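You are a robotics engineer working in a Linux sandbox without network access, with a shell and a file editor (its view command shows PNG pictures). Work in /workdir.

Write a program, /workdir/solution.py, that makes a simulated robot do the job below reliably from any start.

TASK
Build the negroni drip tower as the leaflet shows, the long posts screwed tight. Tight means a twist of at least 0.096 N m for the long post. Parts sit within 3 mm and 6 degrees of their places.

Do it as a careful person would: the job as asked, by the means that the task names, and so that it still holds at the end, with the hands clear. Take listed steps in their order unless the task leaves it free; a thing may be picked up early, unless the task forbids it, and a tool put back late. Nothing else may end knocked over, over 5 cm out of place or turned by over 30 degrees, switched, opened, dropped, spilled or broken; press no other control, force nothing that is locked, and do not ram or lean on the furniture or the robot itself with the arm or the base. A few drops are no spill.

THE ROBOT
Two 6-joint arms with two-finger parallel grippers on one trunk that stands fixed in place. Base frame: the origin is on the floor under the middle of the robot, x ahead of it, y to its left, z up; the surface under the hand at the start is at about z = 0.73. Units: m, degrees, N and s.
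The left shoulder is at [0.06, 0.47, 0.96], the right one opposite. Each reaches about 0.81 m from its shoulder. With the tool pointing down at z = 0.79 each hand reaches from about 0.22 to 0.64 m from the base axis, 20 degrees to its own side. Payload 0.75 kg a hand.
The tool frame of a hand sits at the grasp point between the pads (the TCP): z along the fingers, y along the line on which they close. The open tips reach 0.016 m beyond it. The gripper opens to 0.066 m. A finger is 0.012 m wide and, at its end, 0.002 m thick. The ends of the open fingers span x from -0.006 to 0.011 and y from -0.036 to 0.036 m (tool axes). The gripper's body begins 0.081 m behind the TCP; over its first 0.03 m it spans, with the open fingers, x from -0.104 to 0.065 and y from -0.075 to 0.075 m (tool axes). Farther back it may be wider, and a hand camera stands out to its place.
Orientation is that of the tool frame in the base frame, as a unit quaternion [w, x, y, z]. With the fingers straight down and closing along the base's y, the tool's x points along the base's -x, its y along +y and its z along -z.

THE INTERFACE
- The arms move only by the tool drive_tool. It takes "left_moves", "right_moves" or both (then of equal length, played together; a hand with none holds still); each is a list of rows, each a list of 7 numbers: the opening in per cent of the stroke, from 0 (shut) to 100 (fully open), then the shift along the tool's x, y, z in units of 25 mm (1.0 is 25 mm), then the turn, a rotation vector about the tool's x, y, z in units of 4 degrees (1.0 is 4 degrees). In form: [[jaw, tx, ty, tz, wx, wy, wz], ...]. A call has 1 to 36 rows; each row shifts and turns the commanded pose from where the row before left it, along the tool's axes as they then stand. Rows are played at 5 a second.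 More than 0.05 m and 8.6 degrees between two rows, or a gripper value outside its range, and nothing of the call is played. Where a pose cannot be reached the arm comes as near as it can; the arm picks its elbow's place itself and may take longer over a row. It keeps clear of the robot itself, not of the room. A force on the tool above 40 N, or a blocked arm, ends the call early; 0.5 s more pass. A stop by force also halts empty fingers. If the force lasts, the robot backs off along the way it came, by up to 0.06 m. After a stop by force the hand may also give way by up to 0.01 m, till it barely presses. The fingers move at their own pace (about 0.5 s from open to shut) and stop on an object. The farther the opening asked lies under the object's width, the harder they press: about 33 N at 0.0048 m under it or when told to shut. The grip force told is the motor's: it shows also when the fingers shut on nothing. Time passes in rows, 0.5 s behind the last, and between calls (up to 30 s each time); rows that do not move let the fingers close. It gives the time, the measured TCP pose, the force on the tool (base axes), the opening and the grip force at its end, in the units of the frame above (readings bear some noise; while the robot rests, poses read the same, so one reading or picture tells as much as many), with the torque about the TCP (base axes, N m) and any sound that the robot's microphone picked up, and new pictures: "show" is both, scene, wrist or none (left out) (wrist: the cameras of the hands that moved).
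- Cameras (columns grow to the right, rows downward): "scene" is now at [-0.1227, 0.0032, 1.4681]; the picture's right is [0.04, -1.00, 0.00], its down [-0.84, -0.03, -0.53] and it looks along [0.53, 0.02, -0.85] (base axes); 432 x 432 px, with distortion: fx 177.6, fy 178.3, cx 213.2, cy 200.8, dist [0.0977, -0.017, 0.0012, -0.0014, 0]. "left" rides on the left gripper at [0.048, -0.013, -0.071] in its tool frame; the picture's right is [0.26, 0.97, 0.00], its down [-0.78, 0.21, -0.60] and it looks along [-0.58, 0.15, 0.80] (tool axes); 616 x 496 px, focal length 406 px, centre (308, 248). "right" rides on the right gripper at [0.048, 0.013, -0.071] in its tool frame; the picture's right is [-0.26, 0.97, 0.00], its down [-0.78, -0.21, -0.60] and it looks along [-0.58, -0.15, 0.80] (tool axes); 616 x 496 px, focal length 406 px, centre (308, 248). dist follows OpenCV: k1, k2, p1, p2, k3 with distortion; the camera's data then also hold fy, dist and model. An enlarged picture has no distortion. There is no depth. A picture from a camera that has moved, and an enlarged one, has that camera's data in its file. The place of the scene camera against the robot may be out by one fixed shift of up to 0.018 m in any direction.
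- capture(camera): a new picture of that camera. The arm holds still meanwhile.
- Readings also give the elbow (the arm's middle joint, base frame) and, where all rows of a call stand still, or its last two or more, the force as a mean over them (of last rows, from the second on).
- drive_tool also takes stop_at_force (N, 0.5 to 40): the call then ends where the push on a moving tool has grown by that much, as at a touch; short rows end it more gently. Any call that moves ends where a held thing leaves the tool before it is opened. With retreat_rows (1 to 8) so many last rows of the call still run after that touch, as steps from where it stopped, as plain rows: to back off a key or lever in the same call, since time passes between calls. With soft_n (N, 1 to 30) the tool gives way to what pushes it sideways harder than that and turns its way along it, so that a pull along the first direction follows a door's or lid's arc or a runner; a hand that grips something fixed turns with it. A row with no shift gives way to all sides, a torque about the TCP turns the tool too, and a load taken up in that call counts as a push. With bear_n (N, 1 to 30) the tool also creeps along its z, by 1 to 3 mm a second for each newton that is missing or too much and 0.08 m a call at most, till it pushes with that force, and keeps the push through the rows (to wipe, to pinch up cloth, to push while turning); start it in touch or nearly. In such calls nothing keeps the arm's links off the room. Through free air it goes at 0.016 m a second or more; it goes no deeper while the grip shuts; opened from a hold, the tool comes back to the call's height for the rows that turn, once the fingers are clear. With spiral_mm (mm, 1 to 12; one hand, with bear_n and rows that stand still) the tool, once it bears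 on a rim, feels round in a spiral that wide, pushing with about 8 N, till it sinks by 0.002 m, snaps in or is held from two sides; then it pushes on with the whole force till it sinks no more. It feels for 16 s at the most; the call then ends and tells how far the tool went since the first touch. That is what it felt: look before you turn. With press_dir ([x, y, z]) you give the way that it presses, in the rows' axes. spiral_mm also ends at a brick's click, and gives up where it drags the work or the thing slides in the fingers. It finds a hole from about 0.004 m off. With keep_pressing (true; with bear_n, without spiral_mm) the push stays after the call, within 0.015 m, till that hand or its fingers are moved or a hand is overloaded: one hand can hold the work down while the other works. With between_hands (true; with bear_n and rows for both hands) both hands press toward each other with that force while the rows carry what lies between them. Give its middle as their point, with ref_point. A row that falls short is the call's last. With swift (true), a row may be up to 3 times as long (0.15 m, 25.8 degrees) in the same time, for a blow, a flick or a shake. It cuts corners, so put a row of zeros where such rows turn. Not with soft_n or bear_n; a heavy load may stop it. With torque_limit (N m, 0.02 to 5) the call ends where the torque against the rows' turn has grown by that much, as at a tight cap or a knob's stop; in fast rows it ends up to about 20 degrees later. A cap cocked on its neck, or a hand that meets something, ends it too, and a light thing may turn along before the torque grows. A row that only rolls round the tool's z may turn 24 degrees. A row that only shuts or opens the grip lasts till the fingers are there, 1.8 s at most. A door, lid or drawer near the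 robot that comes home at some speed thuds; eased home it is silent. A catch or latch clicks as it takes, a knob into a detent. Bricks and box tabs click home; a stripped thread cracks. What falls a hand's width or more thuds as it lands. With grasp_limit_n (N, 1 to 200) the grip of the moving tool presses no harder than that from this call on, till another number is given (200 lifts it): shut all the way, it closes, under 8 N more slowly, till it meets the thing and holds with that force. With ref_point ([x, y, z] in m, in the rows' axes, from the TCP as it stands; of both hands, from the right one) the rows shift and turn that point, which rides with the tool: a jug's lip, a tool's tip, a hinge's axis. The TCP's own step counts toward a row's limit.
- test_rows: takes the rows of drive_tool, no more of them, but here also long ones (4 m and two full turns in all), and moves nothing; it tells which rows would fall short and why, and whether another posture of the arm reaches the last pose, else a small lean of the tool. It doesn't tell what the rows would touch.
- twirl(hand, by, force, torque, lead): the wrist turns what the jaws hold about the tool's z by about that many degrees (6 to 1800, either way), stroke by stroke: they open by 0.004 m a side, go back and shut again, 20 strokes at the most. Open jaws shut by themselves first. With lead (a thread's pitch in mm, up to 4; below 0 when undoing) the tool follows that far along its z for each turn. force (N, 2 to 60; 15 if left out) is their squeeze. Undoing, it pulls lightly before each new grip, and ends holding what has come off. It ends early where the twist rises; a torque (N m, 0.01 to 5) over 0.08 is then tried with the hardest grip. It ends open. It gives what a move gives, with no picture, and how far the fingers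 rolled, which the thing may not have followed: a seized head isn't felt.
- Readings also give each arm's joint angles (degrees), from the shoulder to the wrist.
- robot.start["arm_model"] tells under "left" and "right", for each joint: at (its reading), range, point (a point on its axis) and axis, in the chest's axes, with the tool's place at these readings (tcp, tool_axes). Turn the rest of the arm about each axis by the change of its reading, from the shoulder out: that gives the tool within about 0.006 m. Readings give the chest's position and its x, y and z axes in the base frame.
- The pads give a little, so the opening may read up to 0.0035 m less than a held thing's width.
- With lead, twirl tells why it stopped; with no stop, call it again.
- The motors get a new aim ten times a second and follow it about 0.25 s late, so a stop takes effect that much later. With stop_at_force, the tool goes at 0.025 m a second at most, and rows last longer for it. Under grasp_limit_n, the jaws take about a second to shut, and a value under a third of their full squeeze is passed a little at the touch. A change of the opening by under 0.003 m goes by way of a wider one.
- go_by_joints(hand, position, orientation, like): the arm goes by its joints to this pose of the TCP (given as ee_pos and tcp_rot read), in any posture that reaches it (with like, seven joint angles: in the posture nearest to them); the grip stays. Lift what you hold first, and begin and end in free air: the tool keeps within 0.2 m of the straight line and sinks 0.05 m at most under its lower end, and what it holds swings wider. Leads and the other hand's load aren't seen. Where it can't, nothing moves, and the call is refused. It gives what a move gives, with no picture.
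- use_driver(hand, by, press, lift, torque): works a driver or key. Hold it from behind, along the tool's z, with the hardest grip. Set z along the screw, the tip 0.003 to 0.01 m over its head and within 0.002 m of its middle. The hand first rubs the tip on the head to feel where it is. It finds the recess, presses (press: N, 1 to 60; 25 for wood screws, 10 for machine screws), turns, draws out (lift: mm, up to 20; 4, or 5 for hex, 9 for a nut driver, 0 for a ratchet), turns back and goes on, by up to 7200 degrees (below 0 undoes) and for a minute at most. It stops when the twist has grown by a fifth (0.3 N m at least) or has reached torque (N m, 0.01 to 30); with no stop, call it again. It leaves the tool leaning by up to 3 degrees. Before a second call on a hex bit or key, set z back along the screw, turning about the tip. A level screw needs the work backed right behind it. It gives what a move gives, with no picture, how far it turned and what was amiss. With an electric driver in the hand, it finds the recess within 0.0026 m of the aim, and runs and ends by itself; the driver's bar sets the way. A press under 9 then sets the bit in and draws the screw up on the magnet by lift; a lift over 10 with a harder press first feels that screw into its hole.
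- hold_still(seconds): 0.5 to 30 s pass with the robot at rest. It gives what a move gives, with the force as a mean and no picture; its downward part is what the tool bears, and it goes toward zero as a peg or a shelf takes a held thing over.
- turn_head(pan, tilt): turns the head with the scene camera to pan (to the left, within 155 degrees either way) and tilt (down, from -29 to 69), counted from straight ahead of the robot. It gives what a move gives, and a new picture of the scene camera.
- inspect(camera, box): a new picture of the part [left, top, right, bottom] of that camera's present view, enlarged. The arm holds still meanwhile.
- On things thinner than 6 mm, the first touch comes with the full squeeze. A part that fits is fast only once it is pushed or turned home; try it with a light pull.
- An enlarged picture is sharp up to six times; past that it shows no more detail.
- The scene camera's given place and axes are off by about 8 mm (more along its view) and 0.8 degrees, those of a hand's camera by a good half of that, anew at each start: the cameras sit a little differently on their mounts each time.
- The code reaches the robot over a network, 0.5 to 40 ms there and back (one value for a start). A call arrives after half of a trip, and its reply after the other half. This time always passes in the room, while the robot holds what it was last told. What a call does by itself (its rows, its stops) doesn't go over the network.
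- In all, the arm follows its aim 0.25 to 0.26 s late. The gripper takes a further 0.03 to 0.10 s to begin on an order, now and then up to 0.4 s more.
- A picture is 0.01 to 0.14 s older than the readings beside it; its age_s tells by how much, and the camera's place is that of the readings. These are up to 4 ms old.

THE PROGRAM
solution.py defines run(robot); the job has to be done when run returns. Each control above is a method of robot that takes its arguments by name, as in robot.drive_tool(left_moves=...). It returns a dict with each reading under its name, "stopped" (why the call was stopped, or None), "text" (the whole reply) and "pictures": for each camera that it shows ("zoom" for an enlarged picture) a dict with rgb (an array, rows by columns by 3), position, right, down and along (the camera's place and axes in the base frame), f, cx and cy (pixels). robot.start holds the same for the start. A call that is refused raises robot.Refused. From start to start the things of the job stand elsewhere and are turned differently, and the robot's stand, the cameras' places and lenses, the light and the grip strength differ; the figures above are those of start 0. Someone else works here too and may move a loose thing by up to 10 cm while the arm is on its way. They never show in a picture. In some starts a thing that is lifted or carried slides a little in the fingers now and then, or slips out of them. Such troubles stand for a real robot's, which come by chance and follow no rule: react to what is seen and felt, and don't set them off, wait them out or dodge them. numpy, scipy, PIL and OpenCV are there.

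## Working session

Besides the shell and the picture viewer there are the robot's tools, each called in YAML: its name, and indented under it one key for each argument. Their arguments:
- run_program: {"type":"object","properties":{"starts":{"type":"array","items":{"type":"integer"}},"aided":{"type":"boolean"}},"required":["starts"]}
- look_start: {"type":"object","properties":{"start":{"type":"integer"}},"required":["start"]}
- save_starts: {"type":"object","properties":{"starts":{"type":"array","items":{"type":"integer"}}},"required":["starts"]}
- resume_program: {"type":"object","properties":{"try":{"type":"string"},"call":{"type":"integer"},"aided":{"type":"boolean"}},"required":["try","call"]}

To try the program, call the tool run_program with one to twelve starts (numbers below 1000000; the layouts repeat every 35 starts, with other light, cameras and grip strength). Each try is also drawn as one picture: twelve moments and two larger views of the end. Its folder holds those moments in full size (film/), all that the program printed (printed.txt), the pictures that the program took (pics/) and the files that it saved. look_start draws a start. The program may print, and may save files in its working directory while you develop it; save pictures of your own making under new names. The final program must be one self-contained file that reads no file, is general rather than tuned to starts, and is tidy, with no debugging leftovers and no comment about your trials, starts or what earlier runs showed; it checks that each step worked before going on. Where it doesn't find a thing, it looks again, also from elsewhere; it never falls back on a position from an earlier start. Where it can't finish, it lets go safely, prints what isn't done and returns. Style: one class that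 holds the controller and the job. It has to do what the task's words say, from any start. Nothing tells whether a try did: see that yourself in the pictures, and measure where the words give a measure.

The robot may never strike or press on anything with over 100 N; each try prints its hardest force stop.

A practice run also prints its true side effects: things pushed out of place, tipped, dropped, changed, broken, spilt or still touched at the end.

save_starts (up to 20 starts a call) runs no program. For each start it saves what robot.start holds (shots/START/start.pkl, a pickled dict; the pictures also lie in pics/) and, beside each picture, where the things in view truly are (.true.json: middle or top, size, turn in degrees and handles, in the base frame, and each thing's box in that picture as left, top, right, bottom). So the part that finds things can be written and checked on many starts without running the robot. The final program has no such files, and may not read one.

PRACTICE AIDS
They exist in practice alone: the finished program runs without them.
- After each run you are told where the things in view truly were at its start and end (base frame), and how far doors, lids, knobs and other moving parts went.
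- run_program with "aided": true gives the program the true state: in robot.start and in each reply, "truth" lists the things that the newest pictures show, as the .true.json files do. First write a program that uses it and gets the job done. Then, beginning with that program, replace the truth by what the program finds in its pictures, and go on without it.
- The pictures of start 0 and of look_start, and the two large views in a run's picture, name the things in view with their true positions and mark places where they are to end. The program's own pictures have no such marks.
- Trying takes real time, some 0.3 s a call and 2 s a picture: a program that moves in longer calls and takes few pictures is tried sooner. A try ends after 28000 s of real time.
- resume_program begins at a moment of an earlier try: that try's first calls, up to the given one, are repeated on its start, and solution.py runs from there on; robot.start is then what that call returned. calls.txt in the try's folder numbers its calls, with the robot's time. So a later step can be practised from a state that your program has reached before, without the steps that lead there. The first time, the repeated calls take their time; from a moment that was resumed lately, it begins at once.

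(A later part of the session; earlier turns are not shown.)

```bash
cd /workdir && cat src/c_motion.py
```

```text
    # ------------------------------------------------------------ moving the arms

    def joints_at(self, hand, tool):
        """The joint readings at which the tool truly has this pose."""
        arm = self.arms[hand]
        plain = inverse(self.stand_error(hand)) @ tool @ inverse(nudge(self.mean[arm.jitter]))
        return joints_for(hand, plain) - self.mean[arm.offsets]

    def lag(self, hand, q):
        arm = self.arms[hand]
        return (joint_lag(q) + arm.bias)[arm.way, range(6)]

    def lose_command(self, hand):
        """After the robot has moved a hand by itself, its command is only roughly known."""
        arm = self.arms[hand]
        arm.exact, arm.command = False, links(hand, arm.q - self.lag(hand, arm.q))[-1]

    def renew_command(self, hand):
        """Makes the command known exactly again, without much of a move."""
        arm = self.arms[hand]
        command = links(hand, arm.q - self.lag(hand, arm.q))[-1]
        self.take(self.robot.go_by_joints(
            hand=hand, position=list(command[:3, 3] / 1000), like=list(np.insert(arm.q / DEG, 2, 0)),
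            orientation=list(np.roll(Rotation.from_matrix(command[:3, :3]).as_quat(), 1))))
        arm.exact, arm.command = True, command

    def drive(self, hand, commands, **options):
        """Plays commanded poses as rows. Gives the hand camera's view where one was asked for."""
        arm, views = self.arms[hand], {}
        for first in range(0, len(commands), 36):
            rows = []
            for command in commands[first:first + 36]:
                step = inverse(arm.command) @ command
                rotation = Rotation.from_matrix(step[:3, :3]).as_rotvec()
                rows.append([100 * arm.jaw / OPEN, *step[:3, 3] / 25, *rotation / (4 * DEG)])
                arm.command = command
            reply = self.robot.drive_tool(**{hand + "_moves": np.array(rows).tolist()}, **options)
            views = self.take(reply)
            if reply["stopped"]:
                self.lose_command(hand)
                raise Failure(f"the {hand} arm was stopped: {reply['stopped']}")
        return views.get(hand)

    def follow(self, hand, path, free=True):
        """Takes the joints through these readings, one a row, leading each joint by its friction."""
        arm = self.arms[hand]
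        start, turned_at, commands = arm.q, arm.q.copy(), []
        for k, q in enumerate(path):
            ahead = path[min(k + 2, len(path) - 1)] - turned_at
            arm.way = np.where(np.abs(ahead) > 0.07 * DEG, ahead > 0, arm.way)
            turned_at = np.where(arm.way, np.maximum(turned_at, q), np.minimum(turned_at, q))
            command = links(hand, q - self.lag(hand, q))[-1]
            last = commands[-1] if commands else arm.command
            count = int(max(norm(command[:3, 3] - last[:3, 3]) / 48, norm(rotation_between(last, command)) / 0.145)) + 1
            commands += [between(last, command, (n + 1) / count) for n in range(count)]
        self.fade(arm.jitter, JITTER, np.exp(-norm(path[-1] - start) / 0.4))
        self.drive(hand, commands + commands[-1:])
        if free:
            error = arm.q - path[-1]
            sliding = (np.abs(arm.q - start) > 0.15 * DEG) | (error * (2 * arm.way - 1) > 0)
            arm.bias[arm.way, range(6)] += np.where(sliding, 0.6, 0.4) * np.clip(error, -0.6 * DEG, 0.6 * DEG)
            arm.bias = np.clip(arm.bias, -0.8 * DEG, 0.8 * DEG)

    def line(self, hand, start, end, pace):
        """Joint readings along a straight line between two true poses, a pace apart."""
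        count = int(max(norm(end[:3, 3] - start[:3, 3]) / pace, norm(rotation_between(start, end)) / (0.006 * pace))) + 1
        return [self.joints_at(hand, between(start, end, (k + 1) / count)) for k in range(count)]

    def slide(self, hand, tool, pace=10.0, free=True):
        """Moves the tool in a straight line to a true pose."""
        path = self.line(hand, self.where(hand), tool, pace)
        if min(joint_room(q) for q in path) < -7 * DEG:
            raise Failure(f"the {hand} arm cannot reach")
        self.follow(hand, path, free)

    def settle(self, hand, tool, point=(0, 0, 0), tolerance=0.6, tries=4):
        """Corrects the pose till a point that rides with the tool is in its place."""
        for _ in range(tries):
            now = self.where(hand)
            error = (apply(tool, point) - apply(now, point)) * (1, 1, 0.5)
            if norm(error) < tolerance and norm(rotation_between(now, tool)) < 0.8 * DEG:
                return
            self.follow(hand, [self.joints_at(hand, tool)])

    def set_jaw(self, hand, opening):
        arm = self.arms[hand]
        arm.jaw = min(opening, OPEN)
        self.drive(hand, [arm.command] * 3)

    def hand_view(self, hand):
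        return self.drive(hand, [self.arms[hand].command], show="wrist")

    # ------------------------------------------------------------ keeping clear

    def surroundings(self, hand, but=(), parked=False):
        """Point clouds of all that this arm could hit."""
        clouds = [cloud(apply(self.where(name), self.things[name].shape.points)) for name in self.known(but)
                  if self.things[name].parent != hand]
        clouds += [cloud(stroke((PLATE_FRONT, y, PLATE_TOP), (PLATE_FRONT, y + 200, PLATE_TOP), 6)[0])
                   for y in range(-600, 600, 200)]
        for body, frame in self.bodies(OTHER[hand], PARKED if parked else None):
            corners, parts = apply(frame, body.points), np.linspace(0, 1, 9)[:, None]
            clouds.append(cloud(np.vstack([a + parts * (b - a) for a, b in itertools.combinations(corners, 2)])))
        return surround(clouds)

    def gaps(self, hand, q, jaw, around, load=(), ease=3.0):
        """Distances from the arm's bodies and its load to the table and to things near. Fingers may come closer."""
        bodies = self.bodies(hand, q, jaw)
        bodies += [(body, bodies[2][1] @ frame) for body, frame in load]
        result = []
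        for k, (body, frame) in enumerate(bodies):
            x, _, z = apply(frame, body.points).T
            over_table = np.minimum(z - TABLE, np.maximum(z - PLATE_TOP, x - PLATE_FRONT)).min()
            result += [gap + ease * (k < 2) for gap in (over_table, *body_gaps(body, frame, around))]
        return np.array(result)

    def grasp_of(self, name):
        """The pose of a held thing in its hand."""
        thing = self.things[name]
        return thing.frame @ nudge(self.mean[thing.index])

    def load(self, hand):
        """The body that a hand holds, if any, with its pose in the hand."""
        name = self.arms[hand].held
        return [(self.things[name].shape.body, self.grasp_of(name))] if name else []

    def route(self, hand, goal, margin):
        """Joint readings to pass through, on straight joint moves, to get to the goal clear of everything."""
        arm, around, load = self.arms[hand], self.surroundings(hand), self.load(hand)
        jaw = arm.gap if arm.held else max(arm.gap, arm.jaw)
        ends = [(links(hand, q)[-1][:3, 3], self.gaps(hand, q, jaw, around, load).min()) for q in (arm.q, goal)]

        def clear(a, b):
            count = int(np.abs(b - a) @ LEVERS / 14) + 1
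            for k in self.random.permutation(count):
                q = a + (b - a) * (k + 1) / count
                position = links(hand, q)[-1][:3, 3]
                needed = min(margin, *(gap - 1.5 + 0.25 * max(norm(position - end) - 30, 0) for end, gap in ends))
                if position[0] < 130 or self.gaps(hand, q, jaw, around, load).min() < needed:
                    return False
            return True

        def shortened(path):
            far = next(k for k in range(len(path) - 1, 0, -1) if k == 1 or clear(path[0], path[k]))
            return [path[far]] + (shortened(path[far:]) if far < len(path) - 1 else [])

        def ways_out(q):
            tool, paths = self.locate_tool(hand, q)[0], [[q]]
            for frame in (shift(z=35) @ tool, shift(z=90) @ tool, tool @ shift(z=-BACK)):
                via = self.joints_at(hand, frame)
                paths += [[q, via]] * bool(joint_room(via) > 0 and np.abs(via - q).max() < 1 and clear(q, via))
            for path, height in itertools.product(paths[:], np.array([7, 15, 26]) * DEG):
                via = np.clip(path[-1] + height * np.array([0, -1.3, 0.6, 0, 0.5, 0]), JOINT_LOW, JOINT_HIGH)
                paths += [path + [via]] * clear(path[-1], via)
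            return paths

        if clear(arm.q, goal):
            return [goal]
        trees = ways_out(arm.q), ways_out(goal)
        pairs = [(np.abs(np.diff(first + last[::-1], axis=0)).sum(0) @ LEVERS, first, last)
                 for first, last in itertools.product(*trees)]
        for _, first, last in sorted(pairs, key=lambda pair: pair[0]):
            if clear(first[-1], last[-1]):
                return shortened(first + last[::-1])
        for attempt in range(900):
            own, other = trees[attempt % 2], trees[1 - attempt % 2]
            branch = own[self.random.integers(len(own))]
            step = self.random.normal((0, -10, 8, 0, 2, 0), (12, 10, 14, 8, 10, 15)) * DEG
            via = branch[-1] + self.random.uniform(0.2, 1.2) * (step + self.random.uniform(0, 0.4) * (other[0][0] - branch[-1]))
            via = np.clip(via, JOINT_LOW, JOINT_HIGH)
            if clear(branch[-1], via):
                own.append(branch + [via])
                nearest = min(other, key=lambda path: np.abs(path[-1] - via) @ LEVERS)
                if clear(via, nearest[-1]):
                    path = own[-1] + nearest[::-1]
                    return shortened(path[::-1] if attempt % 2 else path)
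        raise Failure(f"no free way for the {hand} arm")

    def travel(self, hand, goal, margin=22.0):
        """Moves the arm through free air to these joint readings."""
        arm, path = self.arms[hand], []
        if not arm.exact:
            self.renew_command(hand)
        start = arm.q
        for via in self.route(hand, goal, margin):
            count = int(max(np.abs(via - start) @ LEVERS / 38, np.abs(via - start).max() / (5.5 * DEG))) + 2
            parts = np.linspace(0, 1, count + 1)[1:]
            path += [start + (via - start) * (part - np.sin(2 * np.pi * part) / 18) for part in parts] + [via]
            start = via
        self.follow(hand, path)

    def park(self, hand):
        if np.abs(self.arms[hand].q - PARKED).max() > 4 * DEG:
            self.travel(hand, PARKED)
```

```bash
cd /workdir && cat src/d_hands.py
```

```text
    # ------------------------------------------------------------ planning grasps

    def opening_for(self, name):
        return min(self.things[name].shape.grip[0] + 15, OPEN)

    def grasps(self, name, start):
        """Yields a cost, a key shared by grasps that differ only by a turn about the thing's axis, and a tool pose.

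        A thing that is far from both arms gets a finer choice, and under a lying one the fingertips stay off the table.
        """
        thing, lying = self.things[name], tilt_of(start) > 15 * DEG
        width, lowest, top = thing.shape.grip
        far = min(from_shoulder(hand, start[:3, 3])[0] for hand in SIDE) > 670
        if thing.shape.round:
            turns = np.arange(0, 360, 7.5 if far else 15) * DEG + lying * np.arctan2(start[2, 1], start[2, 0])
            keys = [(tilt, 0, 0, 0) for tilt in (0, 10, 20, 30, 40, 50, 60, 75, 90, 105, 120)]
            bands = (99, 12, 8.5) if far else (12,)
            keys += [(tilt, 0, max(top - lowest - band, 0), 0) for band in bands
                     for tilt in (range(28, 66, 3) if far else (35, 45, 55)) if band == 99 or top - lowest > band + 1]
        else:
            turns = (0, np.pi)
            variants = [(0, 0, 0), (-22, 0, 0), (22, 0, 0), (0, 5, 0), (0, 3, -5), (0, 3, 5), (0, 3, -10), (0, 3, 10)]
            keys = [(tilt, *variant) for tilt in (0, 10, 20, 30, 40) for variant in variants]
        keys = sorted({(way * tilt, *variant) for tilt, *variant in keys for way in (-1, 1)})
        for key in keys:
            tilt, along, higher, lean = key
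            cos, corner = max(np.cos(tilt * DEG), 0), 5 * abs(np.sin(tilt * DEG))
            floor = lowest + higher
            depth = np.clip((top - 2 - floor - corner) / max(cos, 0.6), 4, 12 if cos > 0.5 else 7)
            if lying:
                depth = min(depth, max(4.0, (width / 2 - 3 - 5.5 * cos) / max(corner / 5, 0.1)))
            height = min(floor + depth * cos + corner, top - 1) if cos > 0.4 else (floor + top) / 2
            pad = shift(0 if thing.kind == "long post" else -PAD_X, 0, depth - PAD_TIP)
            cost = (tilt / 28) ** 2 + (tilt > 0) + abs(along) / 12 + min(higher, 5) + abs(lean) / 2
            for angle in turns:
                knob_hidden = 1 + np.cos(angle) + 6 * np.sin(angle) ** 4 if name == "valve" else 0
                yield (cost + knob_hidden, key, turn(2, angle) @ shift(along, 0, height) @ turn(1, np.pi + tilt * DEG)
                       @ turn(0, lean * DEG) @ pad)

    def strain(self, hand, tool, rise):
        """How awkward it is to work at this tool pose, lift from it and draw back; with the joint readings."""
        readings = []
        for frame in (tool, shift(z=rise) @ tool, tool @ shift(z=-BACK)):
            readings.append(self.joints_at(hand, frame))
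            if joint_room(readings[-1]) < -2 * DEG or np.abs(readings[-1] - readings[0]).max() > 50 * DEG:
                return np.inf, None
        q = readings[0] / DEG
        tight = max(0, 22 - min(joint_room(reading) for reading in readings) / DEG)
        return (tight / 11) ** 2 + (max(0, 60 - q[2]) / 20) ** 2 + (q[3] / 50) ** 2 + (q[5] / 130) ** 2, readings

    def crowding(self, hand, readings, jaw, around):
        gaps = [self.gaps(hand, q, jaw, around) for q in readings]
        if min(gap.min() for gap in gaps) < 4:
            return np.inf
        return sum(np.square(np.maximum(16 - gap, 0)).sum() for gap in gaps) / 70

    def plan_place(self, hand, name, grasp, goal, around):
        """The cost of the easiest of a goal's poses for a thing held so, and that pose."""
        options = [(*self.strain(hand, frame @ grasp, goal.depth + HOVER), frame) for frame in goal.frames]
        best = np.inf, None
        for cost, readings, frame in sorted(options, key=lambda option: option[0]):
            if cost >= best[0]:
                break
            cost += self.crowding(hand, readings, self.opening_for(name), around)
            if cost < best[0]:
                best = cost, frame
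        return best

    def plan_move(self, name, start, goal):
        """The best hand and grasp to take a thing from a pose to a goal; None where there is none."""
        thing, jaw = self.things[name], self.opening_for(name)
        own = surround([cloud(thing.shape.points)])
        options, best, placings = [], None, {}
        for hand, (cost, key, grasp) in itertools.product(SIDE, self.grasps(name, start)):
            tool = start @ grasp
            if abs(tool[2, 1]) < 0.35 and tool[2, 2] < -0.2:
                strain, readings = self.strain(hand, tool, LIFT)
                options.append((cost + strain + 10 * abs(tool[2, 1]), hand, key, grasp, readings))
        around = {hand: self.surroundings(hand, but=[name], parked=True) for hand in SIDE}
        for cost, hand, key, grasp, readings in sorted(options, key=lambda option: option[0]):
            if cost >= (best.cost if best else np.inf):
                break
            if (hand, key) not in placings or len(goal.frames) <= 2:
                placings[hand, key] = self.plan_place(hand, name, grasp, goal, around[hand])[0]
                if min(body_gaps(body, grasp, own)[0] for body in HAND) < 4:
                    placings[hand, key] = np.inf
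            cost += placings[hand, key]
            if cost < (best.cost if best else np.inf):
                cost += self.crowding(hand, readings, jaw, around[hand])
                if cost < (best.cost if best else np.inf):
                    best = Record(cost=cost, hand=hand, grasp=grasp)
        return best

    # ------------------------------------------------------------ looking

    def study(self, view, names):
        """Fits these things to a view, and then the others that it shows. Gives the support of all."""
        support = self.observe(view, names)
        return self.observe(view, self.known(but=names)) | support

    def check_grip(self, view, name):
        """Fits a held thing, both as it was held and as if it had slid. Gives whether it has slid."""
        thing, before = self.things[name], self.saved()
        held = self.observe(view, [name])[name] or 0.0
        if held > 0.93:
            return False
        steady = self.saved()
        self.restore(before)
        self.put(name, self.grasp_of(name), SLID, thing.parent, pivot=(PAD_X, 0, 8))
        if (self.observe(view, [name])[name] or 0.0) > max(held + 0.07, 0.42):
            return True
        self.restore(steady)
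        return False

    def tower(self):
        return [name for name, thing in self.things.items() if "base" in (name, thing.parent)]

    def check_tower(self, view):
        """Fits the tower, which may have crept a little."""
        self.doubt("base", [0, 0, 0.3 * DEG, 0.5, 0.5, 0])
        support = self.observe(view, self.tower())
        if max((value for value in support.values() if value is not None), default=1.0) < 0.35:
            self.miss("base")
        return support

    def viewpoints(self, hand, point, distances, count):
        """Yields joint readings at which the hand's camera looks at a point, with the camera's place."""
        bearing = from_shoulder(hand, point)[1]
        for sideways, outward, roll in self.random.normal((0, -10, 0), (22, 25, 75), (count, 3)) * DEG:
            aim = turn(2, bearing) @ turn(0, sideways) @ turn(1, np.pi - outward) @ turn(2, roll) @ CAMERA_ON_HAND[hand]
            camera = pose(aim[:3, :3], point) @ turn(0, 9 * DEG) @ shift(z=-self.random.uniform(*distances)) @ turn(0, -9 * DEG)
            q = self.joints_at(hand, camera @ inverse(CAMERA_ON_HAND[hand]))
            if joint_room(q) > 4 * DEG and abs(q[3]) < 70 * DEG and unit(camera[:3, 3] - point)[2] > 0.45:
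                yield q, camera[:3, 3]

    def visit(self, options, margin):
        """Goes to the best free one of the options (merit, hand, joint readings) and gives the view from there."""
        around = {hand: self.surroundings(hand, parked=True) for hand in SIDE}
        for _, hand, q in sorted(options, key=lambda option: -option[0]):
            if self.gaps(hand, q, OPEN, around[hand]).min() > margin + 10 and links(hand, q)[-1][0, 3] > 170:
                self.park(OTHER[hand])
                self.arms[hand].jaw = OPEN
                self.travel(hand, q, margin)
                return self.hand_view(hand)
        raise Failure("there is no free place to look from")

    def look_at(self, points, merit, name=None, distances=(185, 240)):
        """A close view of some points of a thing. The merit rates the direction from them to the camera."""
        centre = points.mean(0)
        options = [(merit(unit(eye - centre)) - np.abs(q - self.arms[hand].q).max() / 15, hand, q, eye)
                   for hand in SIDE for q, eye in self.viewpoints(hand, centre, distances, 900)]
        options = sorted(options, key=lambda option: -option[0])[:150]
        view = self.visit([(rating - 2 * self.screened(eye, points, name)[1].mean(), hand, q)
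                           for rating, hand, q, eye in options], 28)
        self.observe(view, self.boards(), least=0.6)
        return view

    def boards(self):
        return [name for name in self.known(but=["leaflet"]) if not self.things[name].shape.round]

    def calibrate(self, hand):
        """Looks at the boards from the places that tell most about the errors of the arm and its camera."""
        for _ in range(7):
            options = []
            for name in set(self.boards()) - {"shelf rest"}:
                frame, change = self.locate(name)
                centre = frame @ shift(z=self.things[name].shape.height)
                for q, _ in self.viewpoints(hand, centre[:3, 3], (200, 340), 300 if name == "base" else 120):
                    rows = adjoint(inverse(centre)) @ (change - self.locate_camera(hand, q)[1])
                    rows /= np.array([0.4 * DEG] * 3 + [0.7] * 3)[:, None]
                    gain = np.linalg.slogdet(np.eye(6) + rows @ self.covariance @ rows.T)[1]
                    options.append((gain - np.abs(q - self.arms[hand].q).max() / 3 + (name == "base"), hand, q))
            self.study(self.visit(options, 55), self.boards())

    # ------------------------------------------------------------ picking and placing

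    def look_before(self, hand, name):
        """Makes sure, from close by, that a thing is still there."""
        self.doubt(name, [0, 0, 0 if self.things[name].shape.round else 0.5 * DEG, 1.5, 1.5, 0])
        support = self.study(self.hand_view(hand), [name])[name]
        if support is not None and support < 0.42:
            self.miss(name)

    def pick(self, name, hand, grasp):
        """Looks at a thing from close by, grips it and lifts it."""
        self.park(OTHER[hand])
        self.arms[hand].jaw = self.opening_for(name)
        self.travel(hand, self.joints_at(hand, self.where(name) @ grasp @ shift(z=-BACK)))
        self.look_before(hand, name)
        tool = self.where(name) @ grasp
        self.slide(hand, tool @ shift(z=-0.6 * BACK))
        self.slide(hand, tool, pace=8)
        self.settle(hand, tool, tolerance=0.9, tries=3)
        self.grip(name, hand)
        self.slide(hand, shift(z=LIFT) @ self.where(hand), pace=7, free=False)

    def grip(self, name, hand):
        """Shuts the fingers on a thing, which they centre and more or less square between them."""
        arm, thing = self.arms[hand], self.things[name]
        self.set_jaw(hand, 0)
        if not -5 < arm.gap - thing.shape.grip[0] < 2.5:
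            self.set_jaw(hand, self.opening_for(name))
            self.miss(name)
        frame, across = inverse(self.where(hand)) @ self.where(name), np.array([0.0, 1.0, 0.0])
        pad = apply(inverse(frame), (PAD_X, 0, 8))
        touch = pad * ((0, 0, 1) if thing.shape.round else (1, 0, 1))
        side = unit(frame[1, :3] * (1, 1, 0)) if thing.shape.round else across * np.sign(frame[1, 1])
        squaring = np.cross(frame[:3, :3] @ side, across)
        squared = nudge([*squaring, 0, 0, 0]) @ frame
        squared[:3, 3] += apply(frame, touch) * (1, 0, 1) - apply(squared, touch)
        thing.hints = [self.where(name)]
        self.put(name, squared, np.add(IN_HAND, [*0.6 * np.abs(squaring), 0, 0, 0]), hand, pivot=(PAD_X, 0, 8))
        if name == "valve":
            spin = thing.index[2]
            self.covariance[spin, spin] += (4 * DEG) ** 2
        arm.held = name

    def release(self, hand, parent, frame):
        """Opens the fingers and draws the hand back. The thing is taken to rest in its parent at this pose."""
        arm, name = self.arms[hand], self.arms[hand].held
        self.put(name, frame, [0.4 * DEG, 0.4 * DEG, 0, 0.6, 0.6, 0.4], parent)
        arm.held = None
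        self.set_jaw(hand, self.opening_for(name))
        self.slide(hand, self.where(hand) @ shift(z=-BACK), pace=8, free=False)

    def tool_for(self, name, frame):
        """The tool pose that brings a held thing to this pose."""
        return frame @ inverse(self.grasp_of(name))

    def hover(self, name, goal):
        """Carries a held thing to just above its goal. Gives the pose it is to get, within the goal's parent."""
        hand = self.things[name].parent
        self.check_grip(self.hand_view(hand), name)
        cost, frame = self.plan_place(hand, name, inverse(self.grasp_of(name)), goal, self.surroundings(hand))
        if frame is None:
            raise Failure(f"the {name} cannot be set down as it is held")
        seat = inverse(self.where(goal.parent)) @ frame
        self.things[name].hints.append(frame)
        self.travel(hand, self.joints_at(hand, shift(z=goal.depth + HOVER) @ self.tool_for(name, frame)))
        return seat

    def lower(self, name, goal, seat, aside, swing):
        """Lines a held thing up over its seat by sight and lets it down. Gives how much too high it stays.

        While it enters, it is swung to and fro about its axis, so that it slides down the chamfers.
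        """
        hand = self.things[name].parent

        def tool(height, angle=0.0):
            return self.tool_for(name, shift(*aside, height) @ self.where(goal.parent) @ seat @ turn(2, angle))

        for height in (13, 7) if goal.parent else (13,):
            view = self.hand_view(hand)
            slid = self.check_grip(view, name)
            if goal.parent:
                self.check_tower(view)
            if slid:
                self.slide(hand, tool(goal.depth + 18), pace=5)
            self.slide(hand, tool(goal.depth + height), pace=5)
        for height in (5, 4, 3.5, 3) if goal.parent else ():
            if height < 5 and norm(self.offset(name, goal, seat)[:2] - aside) < 0.6:
                break
            self.follow(hand, [self.joints_at(hand, tool(goal.depth + height))])
        height = self.offset(name, goal, seat)[2]
        for _ in range(5):
            entering = height > goal.depth - 5 and goal.parent
            end = max(goal.depth - 7, -3) if entering else -3
            rows = 16 if entering and swing else int((height - end) / 3) + 1
            path = [tool(height + (end - height) * k / rows, bool(entering) * swing * np.sin(k * np.pi / 4))
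                    for k in range(1, rows + 1)]
            self.follow(hand, [self.joints_at(hand, frame) for frame in path], free=False)
            self.check_grip(self.hand_view(hand), name)
            last, (*aside, height) = height, self.offset(name, goal, seat)
            if height < 1.8 or height > last - 1 or not goal.parent:
                break
        return height

    def offset(self, name, goal, seat):
        return (self.where(name) - self.where(goal.parent) @ seat)[:3, 3]
```

```bash
cd /workdir && cat src/e_survey.py
```

```text
    # ------------------------------------------------------------ finding things

    def enlarge(self, middle):
        """An enlarged picture of the scene camera about a sight line, given by its slopes to the right and down."""
        lens, square = self.scene.lens, np.dot(middle, middle)
        k1, k2 = lens["dist"][:2]
        pixel = np.array(middle) * (1 + k1 * square + k2 * square ** 2) * lens["f"] + (lens["cx"], lens["cy"])
        reach = int(TILE * (1 + 2 * k1 * square) * lens["f"]) + 1
        pixel = np.clip(pixel, reach, np.array(lens["rgb"].shape[1::-1]) - reach).astype(int)
        return self.robot.inspect(camera="scene", box=np.r_[pixel - reach, pixel + reach].tolist())["pictures"]["zoom"]

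    def scene_view(self, point):
        x, y, z = apply(inverse(self.locate_camera("scene")[0]), point)
        return self.view_of("scene", self.enlarge((x / z, y / z)))

    def panorama(self):
        """A sharp view of the whole table, put together from enlarged pictures of the scene camera."""
        for hand in SIDE:
            self.park(hand)
        self.scene.lens = self.robot.turn_head(pan=0, tilt=50)["pictures"]["scene"]
        self.view_of("scene", self.scene.lens)
        extent = project(Record(f=1.0, centre=0.0), self.scene.given, WORKSPACE)
        low, high, f = extent.min(0), extent.max(0), 950.0
        size = tuple(((high - low) * f).astype(int))
        total, weights = np.zeros((size[1], size[0], 3), np.float32), np.full((size[1], size[0], 1), 1e-20, np.float32)
        middles = [np.linspace(a + TILE, b - TILE, int(np.ceil((b - a - 2 * TILE) / (1.8 * TILE))) + 1)
                   for a, b in zip(low, high)]
        for middle in itertools.product(*middles):
            tile = self.enlarge(middle)
            scale = f / tile["f"]
            warp = np.c_[scale * np.eye(2), -low * f - scale * (np.array([tile["cx"], tile["cy"]]) - 0.5)]
            window = np.outer(*(np.bartlett(count) ** 4 for count in tile["rgb"].shape[:2]))
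            weight = cv2.warpAffine(window.astype(np.float32), warp, size)[..., None]
            total += weight * cv2.warpAffine(tile["rgb"], warp, size, flags=cv2.INTER_CUBIC, borderMode=cv2.BORDER_REPLICATE)
            weights += weight
        rgb = np.round(total / weights).astype(np.uint8)
        return Record(camera="scene", rgb=rgb, image=colours(rgb), f=f, centre=-low * f)

    def over_table(self, points):
        """How far points lie inside the edge of the table, as far as the scene camera shows it."""
        camera = self.locate_camera("scene")[0]
        rays = self.table_rays @ camera[:3, :3].T
        corners = camera[:3, 3] + rays * (TABLE - camera[2, 3]) / np.minimum(rays[:, 2:], -1e-3)
        sides = ConvexHull(corners[:, :2]).equations
        return -(points[..., :2] @ sides[:, :2].T + sides[:, 2]).max(-1)

    def sort_colours(self, view):
        """Gives a view its material maps, less what the known things explain."""
        view.materials = material_maps(view.image)
        if view.camera == "scene":
            contours = cv2.findContours(cv2.erode((view.materials["table"] > 0.9).astype(np.uint8), np.ones((5, 5))),
                                        cv2.RETR_EXTERNAL, cv2.CHAIN_APPROX_SIMPLE)[0]
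            large = np.vstack([contour for contour in contours if cv2.contourArea(contour) > 5000])
            corners = cv2.approxPolyDP(cv2.convexHull(large), 2, True)[:, 0]
            self.table_rays = np.c_[(corners - view.centre) / view.f, np.ones(len(corners))]
            table = cv2.fillConvexPoly(np.zeros(view.image.shape[:2], np.float32), corners, 1)
            for material in ("paper", "steel", "china", "glass"):
                view.materials[material] *= table
        view.unexplained = {material: suited.copy() for material, suited in view.materials.items()}
        for name in self.known(but=["shelf rest"]):
            if self.in_view(view, name):
                self.explain(view, name)

    def explain(self, view, name):
        """Wipes a found thing out of the maps, so that no search starts within it."""
        form = self.things[name].shape
        pixels = project(view, self.locate_camera(view.camera)[0], apply(self.where(name), form.body.points))
        outline = cv2.convexHull(np.clip(pixels, -9999, 9999).astype(np.int32))
        region = cv2.dilate(cv2.fillConvexPoly(np.zeros(view.image.shape[:2], np.uint8), outline, 1), np.ones((5, 5))) > 0
        its_own = region & (cv2.dilate(view.materials[form.material], np.ones((3, 3))) > 0.5)
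        for material, suited in view.unexplained.items():
            if material == form.material or {material, form.material} <= {"dark wood", "copper", "brass", "steel"}:
                suited[region] = 0
            elif "glass" not in (material, form.material):
                suited[its_own] = 0

    def seeds(self, view, form, floor):
        """Places on the floor where the picture has much of a shape's material."""
        camera = self.locate_camera(view.camera)[0]
        xs, ys = np.meshgrid(np.arange(160, 880, 3.0), np.arange(-720, 600, 3.0))
        points = np.stack([xs, ys, 0 * xs + floor + form.level], axis=-1)
        seen = sample(np.pad(view.unexplained[form.material], 1), project(view, camera, points) + 1)
        seen *= ((points - camera[:3, 3]) @ camera[:3, 2] > 30) & ((self.over_table(points) > 0) | (xs < 230))
        screens = [(PLATE, np.eye(4))] + ([] if self.things["leaflet"].lost else
                                          [(SHAPES["leaflet"].body, inverse(self.where("leaflet")))])
        for body, back in screens:
            seen *= ~behind(body, apply(back, camera[:3, 3]), apply(back, points.reshape(-1, 3)), 6.0).reshape(xs.shape)
        much, result = cv2.GaussianBlur(seen, (0, 0), min(form.radius / 7, 20)), []
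        while len(result) < (12 if form.glass else 6) and much.max() > 0.1:
            row, column = np.unravel_index(much.argmax(), much.shape)
            result.append(points[row, column] * (1, 1, 0) + floor * UP)
            cv2.circle(much, (int(column), int(row)), int(form.radius / (3 if form.round and not form.glass else 4) + 3), 0, -1)
        return result

    def sweep(self, view, name, seed, rests, colours):
        """Tries a thing in each resting pose all round a place. Gives the best score and pose."""
        thing, camera = self.things[name], self.locate_camera(view.camera)[0]
        form, scale = thing.shape, view.f / norm(seed - camera[:3, 3])
        reach = 0.4 * form.radius + 9
        steps = np.linspace(-reach, reach, 31)
        offsets = np.array([(x, y) for x in steps for y in steps if np.hypot(x, y) <= reach], np.float32)
        middle, margin = project(view, camera, seed + form.centre * UP), 1.35 * scale * (reach + form.radius)
        low = np.maximum(middle - margin, 0).astype(int)
        high = np.minimum(middle + margin, view.image.shape[1::-1]).astype(int)
        if (high - low).min() < 12:
            return 0.0, None
        crop = np.s_[low[1]:high[1], low[0]:high[0]]
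        maps = edge_maps(view.image[crop], min(scale, CLOSE_UP), 3 if form.glass else 1)
        field = np.pad(spread(maps, max(1.0, 0.9 * scale * (steps[1] - steps[0]))), ((0, 0), (1, 1), (1, 1)))
        material = np.pad(colours[form.material][crop], 1)

        def pixels_of(points):
            pixels = [project(view, camera, points + step) for step in (0, (1, 0, 0), (0, 1, 0))]
            at = pixels[0] - low + 1.5 + np.tensordot(offsets, np.array(pixels[1:]) - pixels[0], 1)
            at = np.clip(at, 0, high - low + 1).astype(int)
            return at[..., 1], at[..., 0]

        best = 0.0, None
        for rest in rests:
            thing.frame = shift(*seed) @ rest
            colour = np.ones(1) if form.glass else material[pixels_of(apply(thing.frame, form.inside))].mean(1)
            outline = self.outline(view, name, occlusion=form.round) if colour.max() > 0.3 else None
            if outline and len(outline.points) >= (60 if form.glass else 15):
                planes = map_index(self.trace(view, outline).normals, outline.looks)
                edges = field[(planes, *pixels_of(apply(thing.frame, outline.points)))].mean(1)
                scores = 2 * edges * (0.6 + 0.4 * outline.share) * np.minimum(colour / (0.7 if form.round else 0.9), 1)
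                if scores.max() > best[0]:
                    best = scores.max(), shift(*offsets[scores.argmax()]) @ thing.frame
        return best

    def nearness(self, name, frame, others):
        """The distance from a thing at this pose to the nearest of the others; below 0 where they overlap."""
        points, result = apply(frame, self.things[name].shape.points), 99.0
        for other in others:
            body, local = self.things[other].shape.body, apply(inverse(self.where(other)), points)
            result = min(result, (local @ body.planes[:, :3].T + body.planes[:, 3]).max(1).min())
        return result

    def known(self, but=()):
        return [name for name, thing in self.things.items() if not thing.lost and name not in but]

    def lose(self, name):
        """Takes a thing as lost. Where it was last is the first place to look."""
        thing = self.things[name]
        thing.hints = [self.where(name), *thing.hints[:2]]
        self.put(name, self.where(name), np.zeros(6))
        thing.lost = True

    def miss(self, name):
        self.lose(name)
        raise Failure(f"the {name} is not where it was")

    def accept(self, view, name, frame):
        """Takes a thing as found. Where it touches another, it may lean on it or stand on it."""
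        form, hints = self.things[name].shape, self.things[name].hints
        if not form.round and hints and frame[:3, 0] @ hints[0][:3, 0] < 0:
            frame = frame @ turn(2, np.pi)
        propped = form.round and self.nearness(name, frame, self.known()) < 3
        lying = 10 * DEG < tilt_of(frame) < 170 * DEG
        lean = (5 if propped or lying else 0.2) * DEG
        spin = 8 * DEG if lying or not form.round or name == "valve" else 0
        self.put(name, frame, [lean, lean, spin, 30, 30, 9 if propped else 2 if lying else 0.2])
        self.observe(view, [name], least=0, most=2.5 + form.radius / 40)
        if name in ("chamber", "reservoir") and lying:
            self.tell_ends(view, name)
        self.explain(view, name)

    def tell_ends(self, view, name):
        """Turns a lying glass end for end where need be: from the side, its shoulder is darker than its mouth."""
        frame, camera = self.where(name), self.locate_camera(view.camera)[0]
        mouth, shoulder = self.things[name].shape.pieces[0].rims[:2]
        eye = apply(inverse(frame), camera[:3, 3]) - UP * (mouth[1] + shoulder[1]) / 2

        def darkness(radius, height, _):
            points = ring(radius, height, 2)[0]
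            points = points[points @ unit(eye * (1, 1, 0)) > 10] + np.arange(-5, 5.1, 0.5)[:, None, None] * UP
            across = sample(view.image[..., 0], project(view, camera, apply(frame, points)))
            return np.median(np.median(across, axis=0) - across.min(0))

        if view.camera in SIDE and abs(unit(eye)[2]) < 0.26 and darkness(*mouth) > 1.3 * darkness(*shoulder):
            self.put(name, frame @ shift(z=mouth[1] + shoulder[1]) @ turn(0, np.pi), [2 * DEG] * 3 + [2] * 3)
            self.observe(view, [name], least=0)

    def candidates(self, view, name, wanted, near):
        """Scores and poses for a lost thing: near a given pose, else where it has been and anywhere in the view."""
        form = self.things[name].shape
        yaws = {"leaflet": range(-126, -54, 3), "long block": range(0, 360, 3), "rack": range(0, 360, 3),
                "valve": range(0, 360, 10)}.get(name, [0] if form.round else range(0, 180, 3))
        finds, seeds = [], []
        colours = {form.material: np.maximum(view.materials[form.material], 0.0 if near is None else 0.5)}
        self.forget(self.things[name].index, np.zeros(6))
        for hint in self.things[name].hints if near is None else [near]:
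            seeds.append(apply(hint, form.centre) * (1, 1, 0) + TABLE * UP)
            foot = seeds[-1] * (1, 1, 0) + UP * apply(hint, form.points)[:, 2].min()
            rests = [shift(*-foot) @ hint @ turn(2, spin * DEG) for spin in (yaws if form.round else range(-12, 13, 3))]
            finds.append(self.sweep(view, name, foot, rests, colours))
        if near is None:
            seeds += self.seeds(view, form, TABLE + (RAIL if name in SHELVES and not seeds else 0))
            colours = view.unexplained
        finds += [self.sweep(view, name, seed, [resting(form, 0, yaw * DEG) for yaw in yaws], colours) for seed in seeds]
        if form.round and sum(score > 0.8 for score, _ in finds) < wanted:
            rests = [resting(form, tilt, yaw * DEG) for tilt in leanings(form.pieces[0].profile)
                     for yaw in range(0, 360, 12 if tilt < 3 else 360)]
            finds += [self.sweep(view, name, seed, rests, colours) for seed in seeds]
        least = 0.27 if (form.glass or name == "leaflet") and view.camera == "scene" else 0.38
        return [(score * (1 if tilt_of(frame) < 0.2 else 0.85 if name in TIPPY else 0.55), form, frame)
                for score, frame in finds if score > least]

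    def find(self, view, names, near=None):
        """Looks for those of these things that are lost, and accepts the clearest finds first."""
        lost, finds = [name for name in names if self.things[name].lost], []
        for name in lost:
            twins = [other for other in lost if self.things[other].kind == self.things[name].kind]
            if name == twins[0] or self.things[name].hints:
                finds += self.candidates(view, name, len(twins), near)
        for score, form, frame in sorted(finds, key=lambda entry: -entry[0]):
            name = next((name for name in lost if self.things[name].lost and self.things[name].shape is form), None)
            rivals = [other for other in self.known() if other in lost or self.things[other].shape is form
                      or self.things[other].shape.glass and form.glass
                      or self.things[other].shape.round and self.things[other].parent is None]
            if name and self.nearness(name, frame, rivals) > -7:
                self.accept(view, name, frame)

    def unload_rack(self, view):
        """From here on the rack and its four posts count as things of their own."""
        rack = self.things["rack"]
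        rack.kind, rack.shape = "rack", SHAPES["rack"]
        for name, (x, z) in RACKED.items():
            self.put(name, self.where("rack") @ shift(x, 0, z), [0.3 * DEG, 0.3 * DEG, 0, 2, 2, 0.2])
        for name, support in self.observe(view, [*RACKED, "rack"], least=0.5).items():
            if name in RACKED and support is not None and support < 0.5:
                self.lose(name)
        self.sort_colours(view)

    def find_all(self, view):
        """Looks for everything that is lost in one view, from the large things to the small."""
        for names in (["leaflet"], ["base", *SHELVES, "long block"], ["rack"]):
            self.find(view, names)
        if self.things["rack"].kind == "full rack" and not self.things["rack"].lost:
            self.unload_rack(view)
        for names in (["small block"], [*RACKED], ["spreader", "basket", "lid", "funnel", "valve", "finial 1", "finial 2"],
                      ["flask", "chamber", "reservoir"]):
            self.find(view, names)
        if self.things["shelf rest"].lost and not any(self.things[name].lost for name in SHELVES):
            dark, pale = (self.where(name) for name in SHELVES)
            middle = (dark[:3, 3] + pale[:3, 3]) / 2 - RAIL * UP
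            self.put("shelf rest", pose(dark[:3, :3], middle), [0, 0, 2 * DEG, 8, 8, 0.2])
            self.observe(view, ["shelf rest"], most=4)

    def examine(self, name):
        """Finds a loose part afresh from close by, till two views agree on its pose. Else it is lost again."""
        thing, form, last_way = self.things[name], self.things[name].shape, -UP
        for _ in range(4):
            before = self.where(name)
            lying = tilt_of(before) > 70 * DEG
            best_angle = np.pi / 2 if lying else (40 if form.glass else 20 if name == "valve" else 30) * DEG

            def merit(way):
                return 0.3 * way[2] - abs(np.arccos(way @ before[:3, 2]) - best_angle) - max(0, 0.35 - norm(way - last_way))

            view = self.look_at(apply(before, form.inside[:12]), merit, name)
            last_way = unit(self.locate_camera(view.camera)[0][:3, 3] - before[:3, 3])
            thing.lost = True
            self.sort_colours(view)
            self.find(view, [name], near=before)
            if thing.lost:
                return
            change = inverse(before) @ self.where(name)
            knob_stays = name != "valve" or abs(yaw_of(change)) < 12 * DEG
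            if norm(apply(change, form.centre) - form.centre) < 5 and tilt_of(change) < 8 * DEG and knob_stays:
                return

    def find_label(self):
        """Finds out which of the base's long sides bears the brass label."""
        contrast = {}
        for side in (-1, 1):
            points = apply(self.where("base"), [(x, 60 * side, z) for x in range(-60, 61, 3) for z in (10, 13, 16)])
            way = self.where("base")[:3, :3] @ unit(np.array([0, side, 1.0]))
            view = self.look_at(points, lambda toward: -norm(toward - way), "base")
            camera, along = self.locate_camera(view.camera)[0], np.abs(np.repeat(range(-60, 61, 3), 3))
            seen = ~np.any(self.hidden(view, camera[:3, 3], points, "base"), axis=0)
            yellow = sample(view.image[..., 2] - view.image[..., 1], project(view, camera, points)[None])[0]
            middle, ends = yellow[seen & (along <= 30)], yellow[seen & (along > 41)]
            contrast[side] = np.median(middle) - np.median(ends) if min(len(middle), len(ends)) > 8 else 0.22
            if contrast[side] > 0.35:
                break
        self.label_side = max(contrast, key=contrast.get)

    def missing(self):
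        return [name for name in ("base", *SEATS) if self.things[name].lost]

    def scan(self):
        """Searches the table with the hands' cameras, first where the lost things were last."""
        places = [np.array([x, y, TABLE]) for x in (250, 450, 620) for y in range(-510, 400, 170)]
        hints = [hint[:3, 3] for name in self.missing() for hint in self.things[name].hints[:1]]
        for place in sorted(places, key=lambda place: min([norm(place - hint) for hint in hints], default=place[0])):
            lost = self.missing()
            if not lost:
                return
            view = self.look_at(place[None] + 30 * UP, lambda way: -abs(way[2] - 0.87), distances=(270, 320))
            self.sort_colours(view)
            self.find_all(view)
            self.examine_all(lost)

    def examine_all(self, names):
        for name in sorted(names, key=lambda name: self.where(name)[1, 3]):
            thing = self.things[name]
            racked = name in RACKED and tilt_of(self.where(name)) < 3 * DEG and self.nearness(name, self.where(name), ["rack"]) < 3
            if not thing.lost and thing.shape.round and not racked:
                self.examine(name)

    def survey(self):
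        """Checks that all loose things are where they were, and finds those that are not."""
        view = self.panorama()
        for name in self.known(but=FIXTURES):
            thing = self.things[name]
            if thing.parent is None and self.outline(view, name).share > 0.6:
                if (self.observe(view, [name], least=0.9)[name] or 0.0) < (0.2 if thing.shape.glass else 0.4):
                    self.lose(name)
        self.sort_colours(view)
        for _ in range(2):
            lost = self.missing()
            self.find_all(view)
            if not self.calibrated and not self.things["base"].lost:
                for hand in SIDE:
                    self.calibrate(hand)
                self.calibrated = True
            self.examine_all(lost)
        self.scan()
        if self.missing():
            raise Failure("not found: " + ", ".join(self.missing()))
```

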